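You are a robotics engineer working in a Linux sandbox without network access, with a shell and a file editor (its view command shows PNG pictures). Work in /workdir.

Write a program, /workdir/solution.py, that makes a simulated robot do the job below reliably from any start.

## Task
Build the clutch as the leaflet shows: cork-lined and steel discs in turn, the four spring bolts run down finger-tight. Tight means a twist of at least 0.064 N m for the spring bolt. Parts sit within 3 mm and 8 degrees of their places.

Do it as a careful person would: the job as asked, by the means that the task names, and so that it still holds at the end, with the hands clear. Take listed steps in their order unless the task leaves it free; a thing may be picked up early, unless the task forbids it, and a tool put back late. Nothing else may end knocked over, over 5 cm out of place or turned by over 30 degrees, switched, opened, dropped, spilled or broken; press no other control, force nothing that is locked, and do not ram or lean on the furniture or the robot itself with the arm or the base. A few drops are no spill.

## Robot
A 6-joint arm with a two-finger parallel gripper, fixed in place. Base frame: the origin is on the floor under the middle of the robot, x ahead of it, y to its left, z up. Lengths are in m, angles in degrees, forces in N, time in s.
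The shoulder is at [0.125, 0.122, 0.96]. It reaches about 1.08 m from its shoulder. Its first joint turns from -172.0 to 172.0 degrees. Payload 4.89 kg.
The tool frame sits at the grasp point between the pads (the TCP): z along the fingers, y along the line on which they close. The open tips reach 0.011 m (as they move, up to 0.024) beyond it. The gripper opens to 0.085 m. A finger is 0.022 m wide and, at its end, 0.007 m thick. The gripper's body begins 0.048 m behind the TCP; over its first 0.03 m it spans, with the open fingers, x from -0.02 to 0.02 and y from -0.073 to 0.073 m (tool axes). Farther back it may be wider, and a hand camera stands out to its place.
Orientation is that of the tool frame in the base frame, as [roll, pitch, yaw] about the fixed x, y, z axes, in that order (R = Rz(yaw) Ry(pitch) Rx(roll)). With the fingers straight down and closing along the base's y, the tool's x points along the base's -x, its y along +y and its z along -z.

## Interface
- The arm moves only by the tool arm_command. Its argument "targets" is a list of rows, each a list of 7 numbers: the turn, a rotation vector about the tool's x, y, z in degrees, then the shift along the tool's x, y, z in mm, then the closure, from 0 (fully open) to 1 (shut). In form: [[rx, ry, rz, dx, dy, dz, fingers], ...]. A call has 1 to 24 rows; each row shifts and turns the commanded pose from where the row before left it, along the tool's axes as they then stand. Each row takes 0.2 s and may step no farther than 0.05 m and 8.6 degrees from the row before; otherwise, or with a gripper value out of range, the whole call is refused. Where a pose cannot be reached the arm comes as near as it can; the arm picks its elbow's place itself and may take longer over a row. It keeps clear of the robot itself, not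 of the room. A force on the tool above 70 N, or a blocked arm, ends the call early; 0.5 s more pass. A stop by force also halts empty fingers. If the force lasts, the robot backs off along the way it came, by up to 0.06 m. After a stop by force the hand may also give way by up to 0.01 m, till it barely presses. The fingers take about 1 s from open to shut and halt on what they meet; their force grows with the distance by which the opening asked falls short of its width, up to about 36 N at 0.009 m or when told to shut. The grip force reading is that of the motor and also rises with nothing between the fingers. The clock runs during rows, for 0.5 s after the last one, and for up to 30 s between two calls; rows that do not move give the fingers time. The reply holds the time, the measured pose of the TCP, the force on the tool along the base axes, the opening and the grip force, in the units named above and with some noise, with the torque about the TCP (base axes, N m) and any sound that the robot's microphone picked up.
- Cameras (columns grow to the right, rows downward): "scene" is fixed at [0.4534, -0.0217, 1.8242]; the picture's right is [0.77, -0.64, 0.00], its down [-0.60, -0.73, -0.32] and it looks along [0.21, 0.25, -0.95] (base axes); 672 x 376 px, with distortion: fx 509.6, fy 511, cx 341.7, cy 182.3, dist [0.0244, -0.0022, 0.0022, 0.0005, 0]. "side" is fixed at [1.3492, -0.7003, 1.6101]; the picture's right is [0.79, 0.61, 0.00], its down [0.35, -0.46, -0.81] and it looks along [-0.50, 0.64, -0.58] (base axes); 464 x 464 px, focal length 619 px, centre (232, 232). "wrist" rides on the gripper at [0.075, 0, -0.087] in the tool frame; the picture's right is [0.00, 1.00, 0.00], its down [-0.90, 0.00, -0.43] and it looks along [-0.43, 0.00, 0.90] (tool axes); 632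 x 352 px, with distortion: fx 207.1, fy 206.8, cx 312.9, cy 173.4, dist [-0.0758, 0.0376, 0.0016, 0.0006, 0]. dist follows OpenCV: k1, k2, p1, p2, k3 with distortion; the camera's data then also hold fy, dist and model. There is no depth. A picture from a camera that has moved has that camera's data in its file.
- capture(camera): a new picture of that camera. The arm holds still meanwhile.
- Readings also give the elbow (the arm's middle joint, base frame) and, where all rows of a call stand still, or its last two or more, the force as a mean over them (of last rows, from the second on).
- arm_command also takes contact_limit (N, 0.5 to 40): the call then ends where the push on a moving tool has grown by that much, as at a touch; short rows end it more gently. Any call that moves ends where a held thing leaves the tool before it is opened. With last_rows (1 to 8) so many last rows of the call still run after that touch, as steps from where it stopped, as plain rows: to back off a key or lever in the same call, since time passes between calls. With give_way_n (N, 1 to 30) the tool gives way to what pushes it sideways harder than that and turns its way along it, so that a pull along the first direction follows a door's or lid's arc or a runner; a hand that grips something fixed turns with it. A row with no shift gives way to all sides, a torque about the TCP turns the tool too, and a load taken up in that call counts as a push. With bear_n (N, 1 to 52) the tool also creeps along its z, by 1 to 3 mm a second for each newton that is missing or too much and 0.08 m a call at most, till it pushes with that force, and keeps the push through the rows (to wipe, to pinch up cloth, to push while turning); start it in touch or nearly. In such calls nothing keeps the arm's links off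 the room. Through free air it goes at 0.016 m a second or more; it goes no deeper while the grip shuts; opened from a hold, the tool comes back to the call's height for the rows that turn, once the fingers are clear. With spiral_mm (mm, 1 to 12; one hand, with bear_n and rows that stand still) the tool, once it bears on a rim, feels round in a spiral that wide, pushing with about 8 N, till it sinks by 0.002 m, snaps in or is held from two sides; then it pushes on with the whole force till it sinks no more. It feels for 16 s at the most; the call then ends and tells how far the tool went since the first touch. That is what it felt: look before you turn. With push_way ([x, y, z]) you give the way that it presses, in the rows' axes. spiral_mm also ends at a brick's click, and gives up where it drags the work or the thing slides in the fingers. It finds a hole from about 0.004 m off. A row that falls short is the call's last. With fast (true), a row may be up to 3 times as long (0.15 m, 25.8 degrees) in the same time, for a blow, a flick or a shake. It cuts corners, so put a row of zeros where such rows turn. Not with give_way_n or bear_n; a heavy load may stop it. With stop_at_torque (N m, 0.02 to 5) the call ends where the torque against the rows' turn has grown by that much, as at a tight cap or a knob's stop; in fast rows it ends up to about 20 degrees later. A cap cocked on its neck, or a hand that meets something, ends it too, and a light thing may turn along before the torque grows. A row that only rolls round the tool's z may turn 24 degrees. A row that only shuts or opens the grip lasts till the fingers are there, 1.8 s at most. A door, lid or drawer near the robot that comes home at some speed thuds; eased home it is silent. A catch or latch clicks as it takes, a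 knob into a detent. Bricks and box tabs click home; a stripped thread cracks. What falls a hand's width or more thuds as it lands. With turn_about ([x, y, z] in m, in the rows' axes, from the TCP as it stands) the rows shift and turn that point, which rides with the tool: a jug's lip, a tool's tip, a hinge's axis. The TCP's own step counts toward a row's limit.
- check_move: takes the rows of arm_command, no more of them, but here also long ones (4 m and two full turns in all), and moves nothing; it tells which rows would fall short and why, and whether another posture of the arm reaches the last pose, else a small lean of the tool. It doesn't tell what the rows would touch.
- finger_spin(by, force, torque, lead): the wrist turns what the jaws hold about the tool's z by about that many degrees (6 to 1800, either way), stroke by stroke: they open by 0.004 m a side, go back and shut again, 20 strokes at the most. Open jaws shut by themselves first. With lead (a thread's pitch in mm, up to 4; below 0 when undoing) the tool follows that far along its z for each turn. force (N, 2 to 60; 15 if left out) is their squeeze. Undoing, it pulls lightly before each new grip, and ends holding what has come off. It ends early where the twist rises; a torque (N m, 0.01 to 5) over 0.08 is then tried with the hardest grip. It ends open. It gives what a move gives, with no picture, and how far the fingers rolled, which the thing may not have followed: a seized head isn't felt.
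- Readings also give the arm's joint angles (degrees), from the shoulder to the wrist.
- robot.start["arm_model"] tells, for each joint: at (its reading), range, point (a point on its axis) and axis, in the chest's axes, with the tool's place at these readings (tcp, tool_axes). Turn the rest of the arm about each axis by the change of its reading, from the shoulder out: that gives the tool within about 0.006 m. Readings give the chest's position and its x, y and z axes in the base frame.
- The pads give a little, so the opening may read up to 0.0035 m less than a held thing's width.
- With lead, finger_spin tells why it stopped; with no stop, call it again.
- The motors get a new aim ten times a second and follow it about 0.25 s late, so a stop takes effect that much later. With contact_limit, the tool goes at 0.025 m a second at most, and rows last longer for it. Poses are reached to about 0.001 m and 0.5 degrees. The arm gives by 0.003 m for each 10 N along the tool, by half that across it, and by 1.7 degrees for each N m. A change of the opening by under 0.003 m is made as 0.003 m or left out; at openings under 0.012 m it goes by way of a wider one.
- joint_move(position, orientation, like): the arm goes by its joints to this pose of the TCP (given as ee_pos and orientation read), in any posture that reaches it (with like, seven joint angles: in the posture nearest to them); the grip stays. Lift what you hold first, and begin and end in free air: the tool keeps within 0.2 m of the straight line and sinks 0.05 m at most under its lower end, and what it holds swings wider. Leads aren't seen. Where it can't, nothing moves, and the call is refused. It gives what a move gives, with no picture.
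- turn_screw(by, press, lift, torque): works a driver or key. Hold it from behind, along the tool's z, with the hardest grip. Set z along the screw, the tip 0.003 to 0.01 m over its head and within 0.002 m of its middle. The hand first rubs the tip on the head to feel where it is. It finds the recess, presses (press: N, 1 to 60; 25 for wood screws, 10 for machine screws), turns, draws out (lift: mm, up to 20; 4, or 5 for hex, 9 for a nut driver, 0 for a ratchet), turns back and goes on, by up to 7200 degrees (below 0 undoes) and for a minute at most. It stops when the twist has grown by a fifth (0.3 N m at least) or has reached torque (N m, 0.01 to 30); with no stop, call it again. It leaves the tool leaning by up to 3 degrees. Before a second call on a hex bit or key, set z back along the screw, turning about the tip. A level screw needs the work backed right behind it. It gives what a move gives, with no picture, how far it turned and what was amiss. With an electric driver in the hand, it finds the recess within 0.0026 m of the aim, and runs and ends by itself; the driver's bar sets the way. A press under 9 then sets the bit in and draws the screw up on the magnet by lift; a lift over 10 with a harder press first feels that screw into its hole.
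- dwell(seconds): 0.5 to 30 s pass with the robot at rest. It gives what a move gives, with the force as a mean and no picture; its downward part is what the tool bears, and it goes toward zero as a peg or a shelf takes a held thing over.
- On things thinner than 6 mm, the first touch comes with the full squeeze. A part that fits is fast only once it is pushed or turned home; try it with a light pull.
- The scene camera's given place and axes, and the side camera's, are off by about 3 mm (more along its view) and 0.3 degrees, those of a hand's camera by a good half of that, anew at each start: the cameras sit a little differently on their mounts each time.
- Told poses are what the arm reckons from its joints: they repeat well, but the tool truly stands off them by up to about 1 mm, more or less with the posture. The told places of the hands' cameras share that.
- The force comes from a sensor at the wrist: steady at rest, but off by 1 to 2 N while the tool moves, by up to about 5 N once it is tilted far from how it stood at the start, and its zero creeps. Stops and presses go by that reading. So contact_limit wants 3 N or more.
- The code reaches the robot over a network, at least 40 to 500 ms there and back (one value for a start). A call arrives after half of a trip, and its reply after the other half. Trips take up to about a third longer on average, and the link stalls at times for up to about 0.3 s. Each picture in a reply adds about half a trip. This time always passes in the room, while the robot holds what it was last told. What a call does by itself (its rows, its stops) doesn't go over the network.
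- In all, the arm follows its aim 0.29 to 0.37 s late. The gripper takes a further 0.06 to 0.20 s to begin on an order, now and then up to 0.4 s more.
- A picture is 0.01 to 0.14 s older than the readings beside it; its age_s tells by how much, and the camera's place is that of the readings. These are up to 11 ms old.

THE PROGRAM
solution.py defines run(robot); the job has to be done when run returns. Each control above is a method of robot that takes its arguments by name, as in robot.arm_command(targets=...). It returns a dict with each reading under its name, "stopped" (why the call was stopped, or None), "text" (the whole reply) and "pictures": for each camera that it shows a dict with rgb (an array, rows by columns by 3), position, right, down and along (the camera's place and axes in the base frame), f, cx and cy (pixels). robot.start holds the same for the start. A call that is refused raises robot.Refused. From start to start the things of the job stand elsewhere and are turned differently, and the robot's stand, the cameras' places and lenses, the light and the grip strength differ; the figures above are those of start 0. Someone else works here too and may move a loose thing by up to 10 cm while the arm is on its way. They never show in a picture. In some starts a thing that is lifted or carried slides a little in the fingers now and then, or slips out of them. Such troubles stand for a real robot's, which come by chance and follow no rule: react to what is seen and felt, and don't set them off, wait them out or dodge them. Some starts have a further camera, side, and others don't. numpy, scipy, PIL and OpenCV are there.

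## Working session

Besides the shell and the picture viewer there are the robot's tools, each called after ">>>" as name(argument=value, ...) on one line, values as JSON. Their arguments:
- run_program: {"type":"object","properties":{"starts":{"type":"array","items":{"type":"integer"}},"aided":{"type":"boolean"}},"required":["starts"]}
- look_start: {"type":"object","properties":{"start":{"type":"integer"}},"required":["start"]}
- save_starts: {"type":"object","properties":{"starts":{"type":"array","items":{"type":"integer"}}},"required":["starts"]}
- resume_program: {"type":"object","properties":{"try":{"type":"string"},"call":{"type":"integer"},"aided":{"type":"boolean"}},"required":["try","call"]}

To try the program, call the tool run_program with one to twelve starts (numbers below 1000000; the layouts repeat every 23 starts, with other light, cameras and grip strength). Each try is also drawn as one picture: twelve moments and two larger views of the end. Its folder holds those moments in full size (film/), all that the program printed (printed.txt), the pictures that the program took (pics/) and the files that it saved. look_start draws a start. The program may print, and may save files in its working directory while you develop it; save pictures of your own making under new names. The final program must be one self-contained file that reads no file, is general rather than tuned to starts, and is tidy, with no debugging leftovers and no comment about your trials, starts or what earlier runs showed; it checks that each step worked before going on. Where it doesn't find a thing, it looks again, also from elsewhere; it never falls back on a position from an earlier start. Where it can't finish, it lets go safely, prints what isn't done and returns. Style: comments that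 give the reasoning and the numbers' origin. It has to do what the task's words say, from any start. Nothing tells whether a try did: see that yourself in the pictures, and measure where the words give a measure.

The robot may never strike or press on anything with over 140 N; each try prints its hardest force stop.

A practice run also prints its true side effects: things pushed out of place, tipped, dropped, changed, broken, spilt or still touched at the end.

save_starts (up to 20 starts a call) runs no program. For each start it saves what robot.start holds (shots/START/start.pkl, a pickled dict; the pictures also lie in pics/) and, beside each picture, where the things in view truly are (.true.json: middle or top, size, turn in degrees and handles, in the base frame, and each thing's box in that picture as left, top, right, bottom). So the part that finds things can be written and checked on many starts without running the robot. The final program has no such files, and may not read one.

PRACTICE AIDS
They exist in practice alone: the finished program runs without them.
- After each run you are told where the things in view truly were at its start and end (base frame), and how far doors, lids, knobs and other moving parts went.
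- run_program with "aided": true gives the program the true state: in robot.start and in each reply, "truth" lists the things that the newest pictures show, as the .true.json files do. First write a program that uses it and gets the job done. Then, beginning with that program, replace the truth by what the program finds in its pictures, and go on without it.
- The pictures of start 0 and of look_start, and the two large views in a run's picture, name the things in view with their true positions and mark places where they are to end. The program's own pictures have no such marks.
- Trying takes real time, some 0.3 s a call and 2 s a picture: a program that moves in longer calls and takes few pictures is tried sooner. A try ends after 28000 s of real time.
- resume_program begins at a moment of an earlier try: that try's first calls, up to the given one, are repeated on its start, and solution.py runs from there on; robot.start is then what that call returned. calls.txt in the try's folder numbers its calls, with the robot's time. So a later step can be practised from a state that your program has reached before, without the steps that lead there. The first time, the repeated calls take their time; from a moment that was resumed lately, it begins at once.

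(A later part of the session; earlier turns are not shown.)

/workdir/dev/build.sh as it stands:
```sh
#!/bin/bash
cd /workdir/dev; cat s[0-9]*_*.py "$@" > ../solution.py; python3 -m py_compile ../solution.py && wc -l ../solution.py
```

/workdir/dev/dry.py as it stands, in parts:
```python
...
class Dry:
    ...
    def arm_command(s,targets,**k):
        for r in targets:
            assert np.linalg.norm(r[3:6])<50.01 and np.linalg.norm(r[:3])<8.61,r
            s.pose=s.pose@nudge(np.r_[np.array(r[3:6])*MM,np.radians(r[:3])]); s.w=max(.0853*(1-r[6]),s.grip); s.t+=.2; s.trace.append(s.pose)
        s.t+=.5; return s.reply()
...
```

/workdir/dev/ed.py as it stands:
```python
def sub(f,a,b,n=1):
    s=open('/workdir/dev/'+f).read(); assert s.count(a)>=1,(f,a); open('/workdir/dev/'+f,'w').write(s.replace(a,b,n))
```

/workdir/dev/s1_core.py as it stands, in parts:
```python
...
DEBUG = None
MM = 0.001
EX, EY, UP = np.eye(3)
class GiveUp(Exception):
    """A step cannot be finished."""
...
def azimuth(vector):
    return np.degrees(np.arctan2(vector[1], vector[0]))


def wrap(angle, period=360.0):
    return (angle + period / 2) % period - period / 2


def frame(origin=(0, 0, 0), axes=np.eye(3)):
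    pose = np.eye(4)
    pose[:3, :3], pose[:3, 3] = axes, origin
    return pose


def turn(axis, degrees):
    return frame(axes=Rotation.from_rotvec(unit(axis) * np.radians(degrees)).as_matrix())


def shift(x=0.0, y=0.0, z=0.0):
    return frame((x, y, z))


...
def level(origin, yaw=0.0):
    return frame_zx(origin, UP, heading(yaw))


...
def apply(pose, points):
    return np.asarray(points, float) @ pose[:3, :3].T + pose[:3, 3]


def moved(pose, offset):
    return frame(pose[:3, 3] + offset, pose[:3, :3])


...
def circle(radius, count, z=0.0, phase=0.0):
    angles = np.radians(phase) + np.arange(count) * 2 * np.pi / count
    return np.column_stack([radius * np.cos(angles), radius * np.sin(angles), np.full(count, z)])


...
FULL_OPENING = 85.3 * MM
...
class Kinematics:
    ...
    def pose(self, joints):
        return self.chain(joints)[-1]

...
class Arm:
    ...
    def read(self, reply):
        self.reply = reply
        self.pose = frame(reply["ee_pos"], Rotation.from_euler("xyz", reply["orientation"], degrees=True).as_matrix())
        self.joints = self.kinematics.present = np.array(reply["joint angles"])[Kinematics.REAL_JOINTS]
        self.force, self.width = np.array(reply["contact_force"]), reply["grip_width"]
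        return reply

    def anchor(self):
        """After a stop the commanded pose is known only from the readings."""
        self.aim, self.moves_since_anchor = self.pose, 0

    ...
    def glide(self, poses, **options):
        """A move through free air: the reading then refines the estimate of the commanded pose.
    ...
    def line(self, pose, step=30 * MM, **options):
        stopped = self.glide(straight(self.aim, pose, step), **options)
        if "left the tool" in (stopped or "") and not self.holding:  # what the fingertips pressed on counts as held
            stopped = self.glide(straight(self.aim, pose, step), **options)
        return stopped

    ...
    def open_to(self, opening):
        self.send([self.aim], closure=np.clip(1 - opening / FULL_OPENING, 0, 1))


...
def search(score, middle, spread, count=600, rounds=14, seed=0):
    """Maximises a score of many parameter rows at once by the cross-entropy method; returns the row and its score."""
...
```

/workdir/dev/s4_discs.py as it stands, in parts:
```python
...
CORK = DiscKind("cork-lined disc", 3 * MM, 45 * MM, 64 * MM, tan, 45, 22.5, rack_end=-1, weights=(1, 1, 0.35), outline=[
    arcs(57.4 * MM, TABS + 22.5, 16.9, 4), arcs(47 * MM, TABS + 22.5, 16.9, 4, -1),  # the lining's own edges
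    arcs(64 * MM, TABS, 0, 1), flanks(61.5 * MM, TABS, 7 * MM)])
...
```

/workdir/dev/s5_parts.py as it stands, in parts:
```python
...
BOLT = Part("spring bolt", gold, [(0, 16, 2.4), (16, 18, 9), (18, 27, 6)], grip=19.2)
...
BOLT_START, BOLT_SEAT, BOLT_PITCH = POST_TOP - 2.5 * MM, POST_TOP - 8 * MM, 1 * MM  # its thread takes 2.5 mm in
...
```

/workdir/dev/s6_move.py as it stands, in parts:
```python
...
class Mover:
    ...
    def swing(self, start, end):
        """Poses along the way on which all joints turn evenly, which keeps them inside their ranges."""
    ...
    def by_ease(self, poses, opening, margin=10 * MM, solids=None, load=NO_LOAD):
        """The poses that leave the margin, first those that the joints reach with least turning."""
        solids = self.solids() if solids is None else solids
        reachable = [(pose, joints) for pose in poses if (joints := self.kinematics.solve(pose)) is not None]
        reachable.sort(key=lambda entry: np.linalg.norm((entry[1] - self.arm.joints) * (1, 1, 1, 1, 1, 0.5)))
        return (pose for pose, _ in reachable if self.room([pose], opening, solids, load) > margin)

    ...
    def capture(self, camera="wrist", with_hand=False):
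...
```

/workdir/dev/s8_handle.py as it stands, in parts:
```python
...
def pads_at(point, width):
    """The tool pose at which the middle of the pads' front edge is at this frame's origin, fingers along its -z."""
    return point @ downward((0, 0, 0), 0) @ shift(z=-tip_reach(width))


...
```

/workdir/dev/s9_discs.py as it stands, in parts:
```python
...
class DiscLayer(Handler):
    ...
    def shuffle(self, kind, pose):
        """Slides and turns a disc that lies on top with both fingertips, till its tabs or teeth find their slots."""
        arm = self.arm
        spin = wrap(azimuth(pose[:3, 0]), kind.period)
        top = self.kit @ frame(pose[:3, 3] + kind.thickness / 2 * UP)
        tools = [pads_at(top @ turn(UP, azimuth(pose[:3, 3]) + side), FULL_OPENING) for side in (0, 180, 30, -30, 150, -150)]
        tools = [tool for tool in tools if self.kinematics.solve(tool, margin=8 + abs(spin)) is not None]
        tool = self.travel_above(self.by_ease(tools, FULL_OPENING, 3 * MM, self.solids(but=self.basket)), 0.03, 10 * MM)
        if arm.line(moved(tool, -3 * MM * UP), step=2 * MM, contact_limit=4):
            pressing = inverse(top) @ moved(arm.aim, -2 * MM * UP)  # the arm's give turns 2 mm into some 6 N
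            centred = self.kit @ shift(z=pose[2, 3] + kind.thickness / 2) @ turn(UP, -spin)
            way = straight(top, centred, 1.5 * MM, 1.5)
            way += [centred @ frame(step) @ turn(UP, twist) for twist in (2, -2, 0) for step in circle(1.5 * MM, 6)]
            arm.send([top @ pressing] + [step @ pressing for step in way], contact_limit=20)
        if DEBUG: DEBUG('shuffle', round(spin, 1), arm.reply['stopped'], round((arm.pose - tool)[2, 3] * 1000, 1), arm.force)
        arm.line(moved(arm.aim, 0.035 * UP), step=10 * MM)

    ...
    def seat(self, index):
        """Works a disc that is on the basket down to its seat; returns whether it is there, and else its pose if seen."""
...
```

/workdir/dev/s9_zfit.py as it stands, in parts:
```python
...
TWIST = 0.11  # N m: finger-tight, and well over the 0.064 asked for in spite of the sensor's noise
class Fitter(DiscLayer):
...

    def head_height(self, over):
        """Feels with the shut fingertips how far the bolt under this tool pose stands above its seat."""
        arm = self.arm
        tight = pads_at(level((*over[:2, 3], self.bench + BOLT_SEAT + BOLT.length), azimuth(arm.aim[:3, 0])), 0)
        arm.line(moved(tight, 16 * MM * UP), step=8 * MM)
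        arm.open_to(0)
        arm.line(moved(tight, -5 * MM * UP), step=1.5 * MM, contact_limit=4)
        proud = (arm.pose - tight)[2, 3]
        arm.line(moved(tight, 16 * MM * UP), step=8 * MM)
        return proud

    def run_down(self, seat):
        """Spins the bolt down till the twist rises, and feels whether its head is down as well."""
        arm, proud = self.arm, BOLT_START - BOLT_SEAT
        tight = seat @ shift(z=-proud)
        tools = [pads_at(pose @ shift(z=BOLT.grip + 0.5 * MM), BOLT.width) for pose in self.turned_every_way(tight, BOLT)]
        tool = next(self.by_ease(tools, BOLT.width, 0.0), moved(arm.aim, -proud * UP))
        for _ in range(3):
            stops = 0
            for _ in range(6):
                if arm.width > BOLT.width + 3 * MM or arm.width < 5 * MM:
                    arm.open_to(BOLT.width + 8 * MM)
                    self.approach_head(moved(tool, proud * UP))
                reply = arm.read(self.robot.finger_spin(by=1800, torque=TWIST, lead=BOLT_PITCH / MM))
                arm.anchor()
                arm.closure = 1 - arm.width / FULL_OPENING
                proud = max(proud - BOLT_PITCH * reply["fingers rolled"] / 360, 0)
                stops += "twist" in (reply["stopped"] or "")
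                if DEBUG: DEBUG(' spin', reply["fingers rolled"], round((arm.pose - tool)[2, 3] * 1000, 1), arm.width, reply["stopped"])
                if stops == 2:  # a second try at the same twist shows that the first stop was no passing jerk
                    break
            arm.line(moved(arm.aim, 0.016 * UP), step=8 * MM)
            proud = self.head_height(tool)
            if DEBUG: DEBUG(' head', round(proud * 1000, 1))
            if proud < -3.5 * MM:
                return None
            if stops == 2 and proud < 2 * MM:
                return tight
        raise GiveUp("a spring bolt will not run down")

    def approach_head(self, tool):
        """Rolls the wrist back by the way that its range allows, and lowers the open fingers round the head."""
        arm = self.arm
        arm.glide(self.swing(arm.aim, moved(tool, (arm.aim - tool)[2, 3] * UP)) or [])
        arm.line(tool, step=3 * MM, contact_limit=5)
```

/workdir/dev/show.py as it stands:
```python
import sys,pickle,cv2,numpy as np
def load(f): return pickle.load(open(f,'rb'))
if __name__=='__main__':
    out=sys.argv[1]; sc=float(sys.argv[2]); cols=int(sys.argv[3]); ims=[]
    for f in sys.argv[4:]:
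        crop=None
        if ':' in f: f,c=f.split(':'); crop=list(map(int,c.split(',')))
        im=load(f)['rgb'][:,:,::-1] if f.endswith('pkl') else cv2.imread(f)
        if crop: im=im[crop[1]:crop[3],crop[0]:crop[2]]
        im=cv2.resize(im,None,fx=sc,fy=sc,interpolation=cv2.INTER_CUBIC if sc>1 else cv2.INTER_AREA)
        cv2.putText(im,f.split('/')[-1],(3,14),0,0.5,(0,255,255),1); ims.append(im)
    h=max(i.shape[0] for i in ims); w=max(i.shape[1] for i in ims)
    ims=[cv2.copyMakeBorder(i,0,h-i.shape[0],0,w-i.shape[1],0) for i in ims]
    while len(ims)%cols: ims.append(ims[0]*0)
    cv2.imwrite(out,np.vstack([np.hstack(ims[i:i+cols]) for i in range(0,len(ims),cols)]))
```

>>> resume_program(try="065_start134", call=754, aided=true)

```text
start 134: the program ran to its end; ended at 2121 s after 7 calls; force stops 0; side effects: none; picture: runs/067_start134/film.png
truly, at the start (base frame, m): cork-lined disc middle [0.392, 0.463, 0.819], turned 45.0 degrees; steel disc middle [0.499, 0.357, 0.818], turned 135.0 degrees; cork-lined disc middle [0.414, 0.442, 0.819], turned 45.0 degrees; steel disc middle [0.52, 0.336, 0.818], turned 135.0 degrees; cork-lined disc middle [0.435, 0.421, 0.819], turned 45.0 degrees; steel disc middle [0.541, 0.315, 0.818], turned 135.0 degrees; cork-lined disc middle [0.456, 0.4, 0.819], turned 45.0 degrees; steel disc middle [0.562, 0.294, 0.818], turned -45.0 degrees; cork-lined disc middle [0.477, 0.378, 0.819], turned 45.0 degrees; push piece middle [1.05, 0.062, 0.765], turned 96.0 degrees; release bearing middle [0.598, 0.082, 0.754], turned -101.0 degrees; pressure plate middle [0.857, 0.101, 0.76], turned -20.0 degrees; clutch spring middle [0.74, 0.307, 0.763], turned -66.0 degrees; clutch spring middle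 [0.48, 0.187, 0.763], turned 47.0 degrees; clutch spring middle [0.735, -0.065, 0.763], turned 12.0 degrees; clutch spring middle [0.556, 0.127, 0.763], turned -44.0 degrees
truly, at the end (base frame, m): cork-lined disc middle [0.682, 0.202, 0.786], turned 45.0 degrees; cork-lined disc middle [0.682, 0.201, 0.791], turned 45.0 degrees; cork-lined disc middle [0.682, 0.201, 0.796], turned 45.0 degrees; cork-lined disc middle [0.682, 0.201, 0.801], turned 45.0 degrees; cork-lined disc middle [0.682, 0.202, 0.806], turned 45.0 degrees; pressure plate middle [0.682, 0.201, 0.818], turned -45.0 degrees; clutch spring middle [0.682, 0.173, 0.826], turned -79.0 degrees; clutch spring middle [0.683, 0.23, 0.826], turned 61.0 degrees; clutch spring middle [0.654, 0.201, 0.826], turned -33.0 degrees; clutch spring middle [0.711, 0.202, 0.826], turned -104.0 degrees; spring bolt middle [0.654, 0.202, 0.838], turned 149.0 degrees; spring bolt middle [0.926, 0.059, 0.76], turned 52.0 degrees; spring bolt middle [0.71, 0.202, 0.838], turned 150.0 degrees; spring bolt middle [0.682, 0.23, 0.838], turned -179.0 degrees; clutch leaflet middle [0.873, 0.408, 0.883], turned -34.0 degrees
taken [([0.654, 0.202, 0.838], 0, 149.0), ([0.685, 0.173, 0.845], 9, 149.0), ([0.71, 0.202, 0.838], 0, 150.0), ([0.682, 0.23, 0.838], 0, -179.0)]
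120 time: 2114.7; ee_pos: [0.6836, 0.1783, 0.8763]; orientation: [179.7, -0.1, 30.0]; contact_force: [0.2, 0.1, 0.4]; mean force: [0.65, 0.01, 0.44]; wrist_torque: [-0.02, 0.01, 0.01]; grip_width: 0.0188; grip_force: 0.0; ; fingers rolled: 120.0; strokes: 2
    [([0.654, 0.202, 0.838], 0, 149.0), ([0.926, 0.059, 0.76], 111, 52.0), ([0.71, 0.202, 0.838], 0, 150.0), ([0.682, 0.23, 0.838], 0, -179.0)]
120 time: 2117.8; ee_pos: [0.6836, 0.1783, 0.8763]; orientation: [179.7, -0.1, 30.0]; contact_force: [0.6, 0.2, 0.3]; mean force: [0.39, 0.17, 0.41]; wrist_torque: [-0.02, 0.06, 0.0]; grip_width: 0.0; grip_force: 28.6; ; fingers rolled: 0.0; strokes: 0; stopped: the jaws are shut, and hold nothing
    [([0.654, 0.202, 0.838], 0, 149.0), ([0.926, 0.059, 0.76], 111, 52.0), ([0.71, 0.202, 0.838], 0, 150.0), ([0.682, 0.23, 0.838], 0, -179.0)]
120 time: 2120.7; ee_pos: [0.6836, 0.1783, 0.8763]; orientation: [179.7, -0.1, 30.0]; contact_force: [0.3, 0.0, 0.5]; mean force: [0.41, 0.18, 0.42]; wrist_torque: [-0.01, 0.03, 0.01]; grip_width: 0.0; grip_force: 28.8; ; fingers rolled: 0.0; strokes: 0; stopped: the jaws are shut, and hold nothing
    [([0.654, 0.202, 0.838], 0, 149.0), ([0.926, 0.059, 0.76], 111, 52.0), ([0.71, 0.202, 0.838], 0, 150.0), ([0.682, 0.23, 0.838], 0, -179.0)]
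```

```bash
cd /workdir/dev; cat > x_spin.py <<'E'

import re
def run(robot):
    np.set_printoptions(suppress=True,precision=4)
    def tb(r):
        return [(np.round(t['centre'],4).tolist(),t['tilt'],t['yaw']) for t in r.get('truth',[]) if 'bolt' in t['name'] and (t['tilt']>0 or t['centre'][2]>.8385)]
    def brief(r): return re.sub(r'joint angles.*chest axes: [^\n]*','',r['text'],flags=re.S).replace('\n','; ')[:420]
    r=robot.capture(camera='wrist'); print(tb(r))
    robot.arm_command(targets=[[0,0,0,0,0,0,0.76]])
    r=robot.capture(camera='wrist'); print('open',tb(r))
    for by in (20,120,120):
        r=robot.finger_spin(by=by,torque=0.11,lead=1.0); print(by,brief(r))
        r=robot.capture(camera='wrist'); print('   ',tb(r))
E
./build.sh x_spin.py
```

```text
2208 ../solution.py
```

>>> resume_program(try="065_start134", call=754, aided=true)

```text
start 134: the program ran to its end; ended at 2117 s after 9 calls; force stops 0; side effects: none; picture: runs/068_start134/film.png
truly, at the start (base frame, m): cork-lined disc middle [0.392, 0.463, 0.819], turned 45.0 degrees; steel disc middle [0.499, 0.357, 0.818], turned 135.0 degrees; cork-lined disc middle [0.414, 0.442, 0.819], turned 45.0 degrees; steel disc middle [0.52, 0.336, 0.818], turned 135.0 degrees; cork-lined disc middle [0.435, 0.421, 0.819], turned 45.0 degrees; steel disc middle [0.541, 0.315, 0.818], turned 135.0 degrees; cork-lined disc middle [0.456, 0.4, 0.819], turned 45.0 degrees; steel disc middle [0.562, 0.294, 0.818], turned -45.0 degrees; cork-lined disc middle [0.477, 0.378, 0.819], turned 45.0 degrees; push piece middle [1.05, 0.062, 0.765], turned 96.0 degrees; release bearing middle [0.598, 0.082, 0.754], turned -101.0 degrees; pressure plate middle [0.857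, 0.101, 0.76], turned -20.0 degrees; clutch spring middle [0.74, 0.307, 0.763], turned -66.0 degrees; clutch spring middle [0.48, 0.187, 0.763], turned 47.0 degrees; clutch spring middle [0.735, -0.065, 0.763], turned 12.0 degrees; clutch spring middle [0.556, 0.127, 0.763], turned -44.0 degrees
truly, at the end (base frame, m): cork-lined disc middle [0.682, 0.202, 0.786], turned 45.0 degrees; cork-lined disc middle [0.682, 0.201, 0.791], turned 45.0 degrees; cork-lined disc middle [0.682, 0.201, 0.796], turned 45.0 degrees; cork-lined disc middle [0.682, 0.201, 0.801], turned 45.0 degrees; cork-lined disc middle [0.682, 0.202, 0.806], turned 45.0 degrees; pressure plate middle [0.682, 0.201, 0.818], turned -45.0 degrees; clutch spring middle [0.682, 0.174, 0.826], turned -51.0 degrees; clutch spring middle [0.683, 0.23, 0.826], turned 61.0 degrees; clutch spring middle [0.654, 0.201, 0.826], turned -33.0 degrees; clutch spring middle [0.71, 0.202, 0.826], turned -104.0 degrees; spring bolt middle [0.654, 0.202, 0.838], turned 149.0 degrees; spring bolt middle [0.833, -0.003, 0.76], turned -77.0 degrees; spring bolt middle [0.71, 0.202, 0.838], turned 150.0 degrees; spring bolt middle [0.682, 0.23, 0.838], turned -179.0 degrees; clutch leaflet middle [0.873, 0.408, 0.883], turned -34.0 degrees
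[([0.685, 0.173, 0.845], 9, 149.0)]
open [([0.833, -0.006, 0.76], 107, -68.0)]
20 time: 2110.9; ee_pos: [0.6834, 0.1742, 0.8766]; orientation: [-180.0, 0.1, 150.1]; contact_force: [0.8, 0.5, 0.5]; mean force: [0.74, 0.45, 0.51]; wrist_torque: [-0.09, 0.1, 0.01]; grip_width: 0.0; grip_force: 28.5; ; fingers rolled: 0.0; strokes: 0; stopped: the jaws are shut, and hold nothing
    [([0.833, -0.003, 0.76], 111, -77.0)]
120 time: 2113.8; ee_pos: [0.6834, 0.1742, 0.8766]; orientation: [-180.0, 0.1, 150.1]; contact_force: [0.8, 0.3, 0.6]; mean force: [0.76, 0.41, 0.5]; wrist_torque: [-0.07, 0.12, 0.02]; grip_width: 0.0; grip_force: 29.3; ; fingers rolled: 0.0; strokes: 0; stopped: the jaws are shut, and hold nothing
    [([0.833, -0.003, 0.76], 111, -77.0)]
120 time: 2116.7; ee_pos: [0.6835, 0.1742, 0.8766]; orientation: [-180.0, 0.1, 150.1]; contact_force: [0.7, 0.3, 0.4]; mean force: [0.76, 0.43, 0.5]; wrist_torque: [-0.07, 0.1, 0.01]; grip_width: 0.0; grip_force: 28.9; ; fingers rolled: 0.0; strokes: 0; stopped: the jaws are shut, and hold nothing
    [([0.833, -0.003, 0.76], 111, -77.0)]
```

>>> resume_program(try="065_start128", call=660, aided=true)

```text
start 128: the program ran to its end; ended at 1630 s after 9 calls; force stops 0; side effects: none; picture: runs/069_start128/film.png
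truly, at the start (base frame, m): cork-lined disc middle [0.357, 0.569, 0.819], turned 45.0 degrees; steel disc middle [0.463, 0.463, 0.818], turned 135.0 degrees; cork-lined disc middle [0.378, 0.548, 0.819], turned 45.0 degrees; steel disc middle [0.484, 0.442, 0.818], turned 135.0 degrees; cork-lined disc middle [0.4, 0.527, 0.819], turned 45.0 degrees; steel disc middle [0.506, 0.421, 0.818], turned 135.0 degrees; cork-lined disc middle [0.421, 0.506, 0.819], turned 45.0 degrees; steel disc middle [0.527, 0.4, 0.818], turned -45.0 degrees; cork-lined disc middle [0.442, 0.484, 0.819], turned 45.0 degrees; push piece middle [0.928, -0.003, 0.765], turned 116.0 degrees; release bearing middle [0.51, 0.261, 0.754], turned 15.0 degrees; pressure plate middle [0.81, 0.226, 0.76], turned -101.0 degrees; clutch spring middle [0.571, 0.119, 0.763], turned 128.0 degrees; clutch spring middle [0.532, 0.342, 0.763], turned -160.0 degrees; clutch spring middle [0.553, 0.224, 0.763], turned -50.0 degrees; clutch spring middle [0.762, 0.03, 0.763], turned -124.0 degrees
truly, at the end (base frame, m): 
[]
open []
20 time: 1595.8; ee_pos: [0.6471, 0.3346, 0.8776]; orientation: [180.0, 0.2, 144.8]; contact_force: [0.2, 2.0, 0.4]; mean force: [0.03, 1.77, 0.71]; wrist_torque: [-0.28, 0.01, 0.0]; grip_width: 0.0188; grip_force: 0.1; ; fingers rolled: 20.0; strokes: 1
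    []
120 time: 1612.9; ee_pos: [0.6477, 0.3342, 0.8766]; orientation: [179.9, 0.1, 144.7]; contact_force: [0.5, 1.8, 0.9]; mean force: [0.51, 1.82, 0.81]; wrist_torque: [-0.26, 0.06, 0.0]; grip_width: 0.0188; grip_force: 0.0; ; fingers rolled: 120.0; strokes: 3
    []
120 time: 1629.7; ee_pos: [0.6472, 0.3348, 0.8762]; orientation: [-179.9, 0.8, 145.0]; contact_force: [0.3, 1.6, 0.4]; mean force: [0.35, 1.71, 0.46]; wrist_torque: [-0.23, 0.02, -0.01]; grip_width: 0.0188; grip_force: 0.1; ; fingers rolled: 120.0; strokes: 3
    []
```

>>> resume_program(try="065_start126", call=567, aided=true)

```text
start 126: the program ran to its end; ended at 1342 s after 9 calls; force stops 0; side effects: none; picture: runs/070_start126/film.png
truly, at the start (base frame, m): cork-lined disc middle [0.357, 0.499, 0.819], turned 45.0 degrees; steel disc middle [0.463, 0.392, 0.818], turned 135.0 degrees; cork-lined disc middle [0.378, 0.477, 0.819], turned 45.0 degrees; steel disc middle [0.484, 0.371, 0.818], turned 135.0 degrees; cork-lined disc middle [0.4, 0.456, 0.819], turned 45.0 degrees; steel disc middle [0.506, 0.35, 0.818], turned 135.0 degrees; cork-lined disc middle [0.421, 0.435, 0.819], turned 45.0 degrees; steel disc middle [0.527, 0.329, 0.818], turned -45.0 degrees; cork-lined disc middle [0.442, 0.414, 0.819], turned 45.0 degrees; push piece middle [0.737, 0.286, 0.76], turned 159.0 degrees; release bearing middle [0.926, -0.094, 0.754], turned 51.0 degrees; pressure plate middle [0.821, 0.164, 0.76], turned -124.0 degrees; clutch spring middle [0.881, 0.054, 0.763], turned 141.0 degrees; clutch spring middle [1.045, 0.034, 0.763], turned -71.0 degrees; clutch spring middle [0.793, 0.029, 0.763], turned -129.0 degrees; clutch spring middle [0.839, 0.005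, 0.763], turned 9.0 degrees
truly, at the end (base frame, m): 
[]
open []
20 time: 1305.6; ee_pos: [0.6749, 0.2362, 0.8779]; orientation: [180.0, 0.1, 130.1]; contact_force: [-0.6, 0.4, -0.1]; mean force: [-0.45, 0.36, -0.16]; wrist_torque: [-0.01, -0.05, -0.02]; grip_width: 0.0189; grip_force: 0.0; ; fingers rolled: 20.0; strokes: 1
    []
120 time: 1323.4; ee_pos: [0.6749, 0.2367, 0.8779]; orientation: [-179.9, 0.2, 129.8]; contact_force: [-0.5, 0.4, 0.0]; mean force: [-0.58, 0.21, -0.02]; wrist_torque: [-0.02, -0.02, -0.01]; grip_width: 0.0189; grip_force: 0.2; ; fingers rolled: 120.0; strokes: 3
    []
120 time: 1341.4; ee_pos: [0.6748, 0.2375, 0.8776]; orientation: [-179.3, 0.4, 129.9]; contact_force: [-0.7, 0.3, -0.1]; mean force: [-0.59, 0.39, 0.1]; wrist_torque: [0.0, -0.05, -0.01]; grip_width: 0.0189; grip_force: 0.2; ; fingers rolled: 120.0; strokes: 3
    []
```

```bash
cd /workdir; python3 dev/show.py v/a.png 3 3 $(for r in 069_start128 070_start126; do ls runs/$r/pics/*wrist.png | head -3; done | sed 's/$/:246,150,386,260/')
```

```text
(no output)
```

View /workdir/v/a.png

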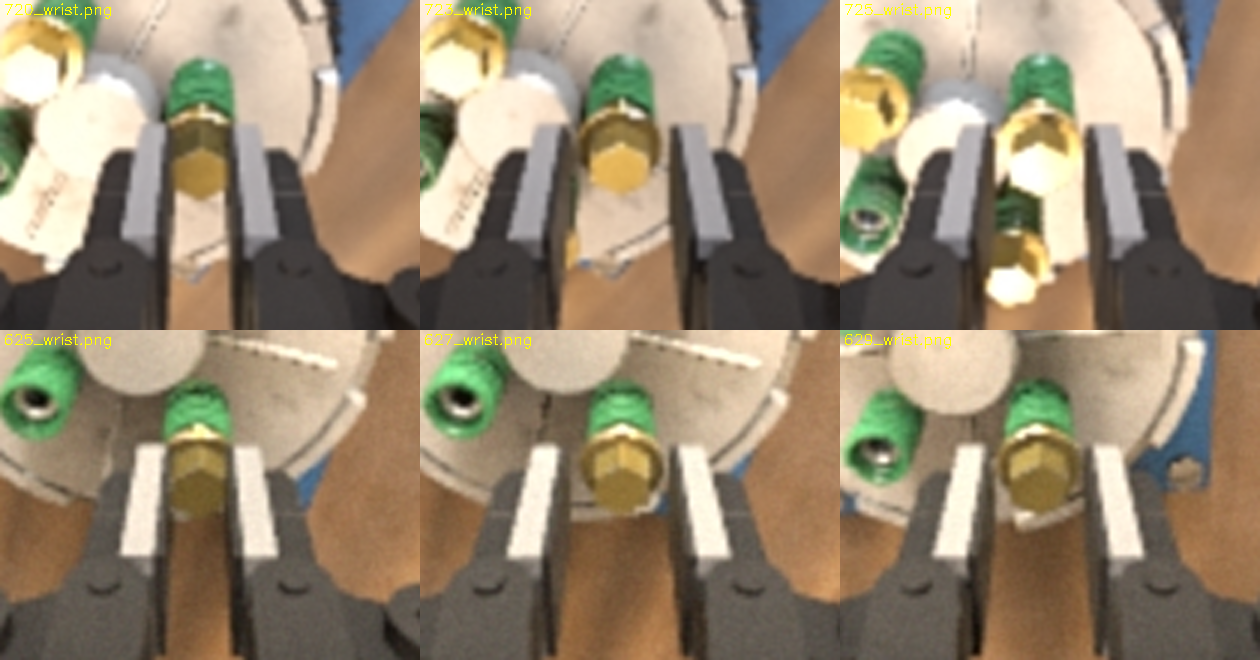

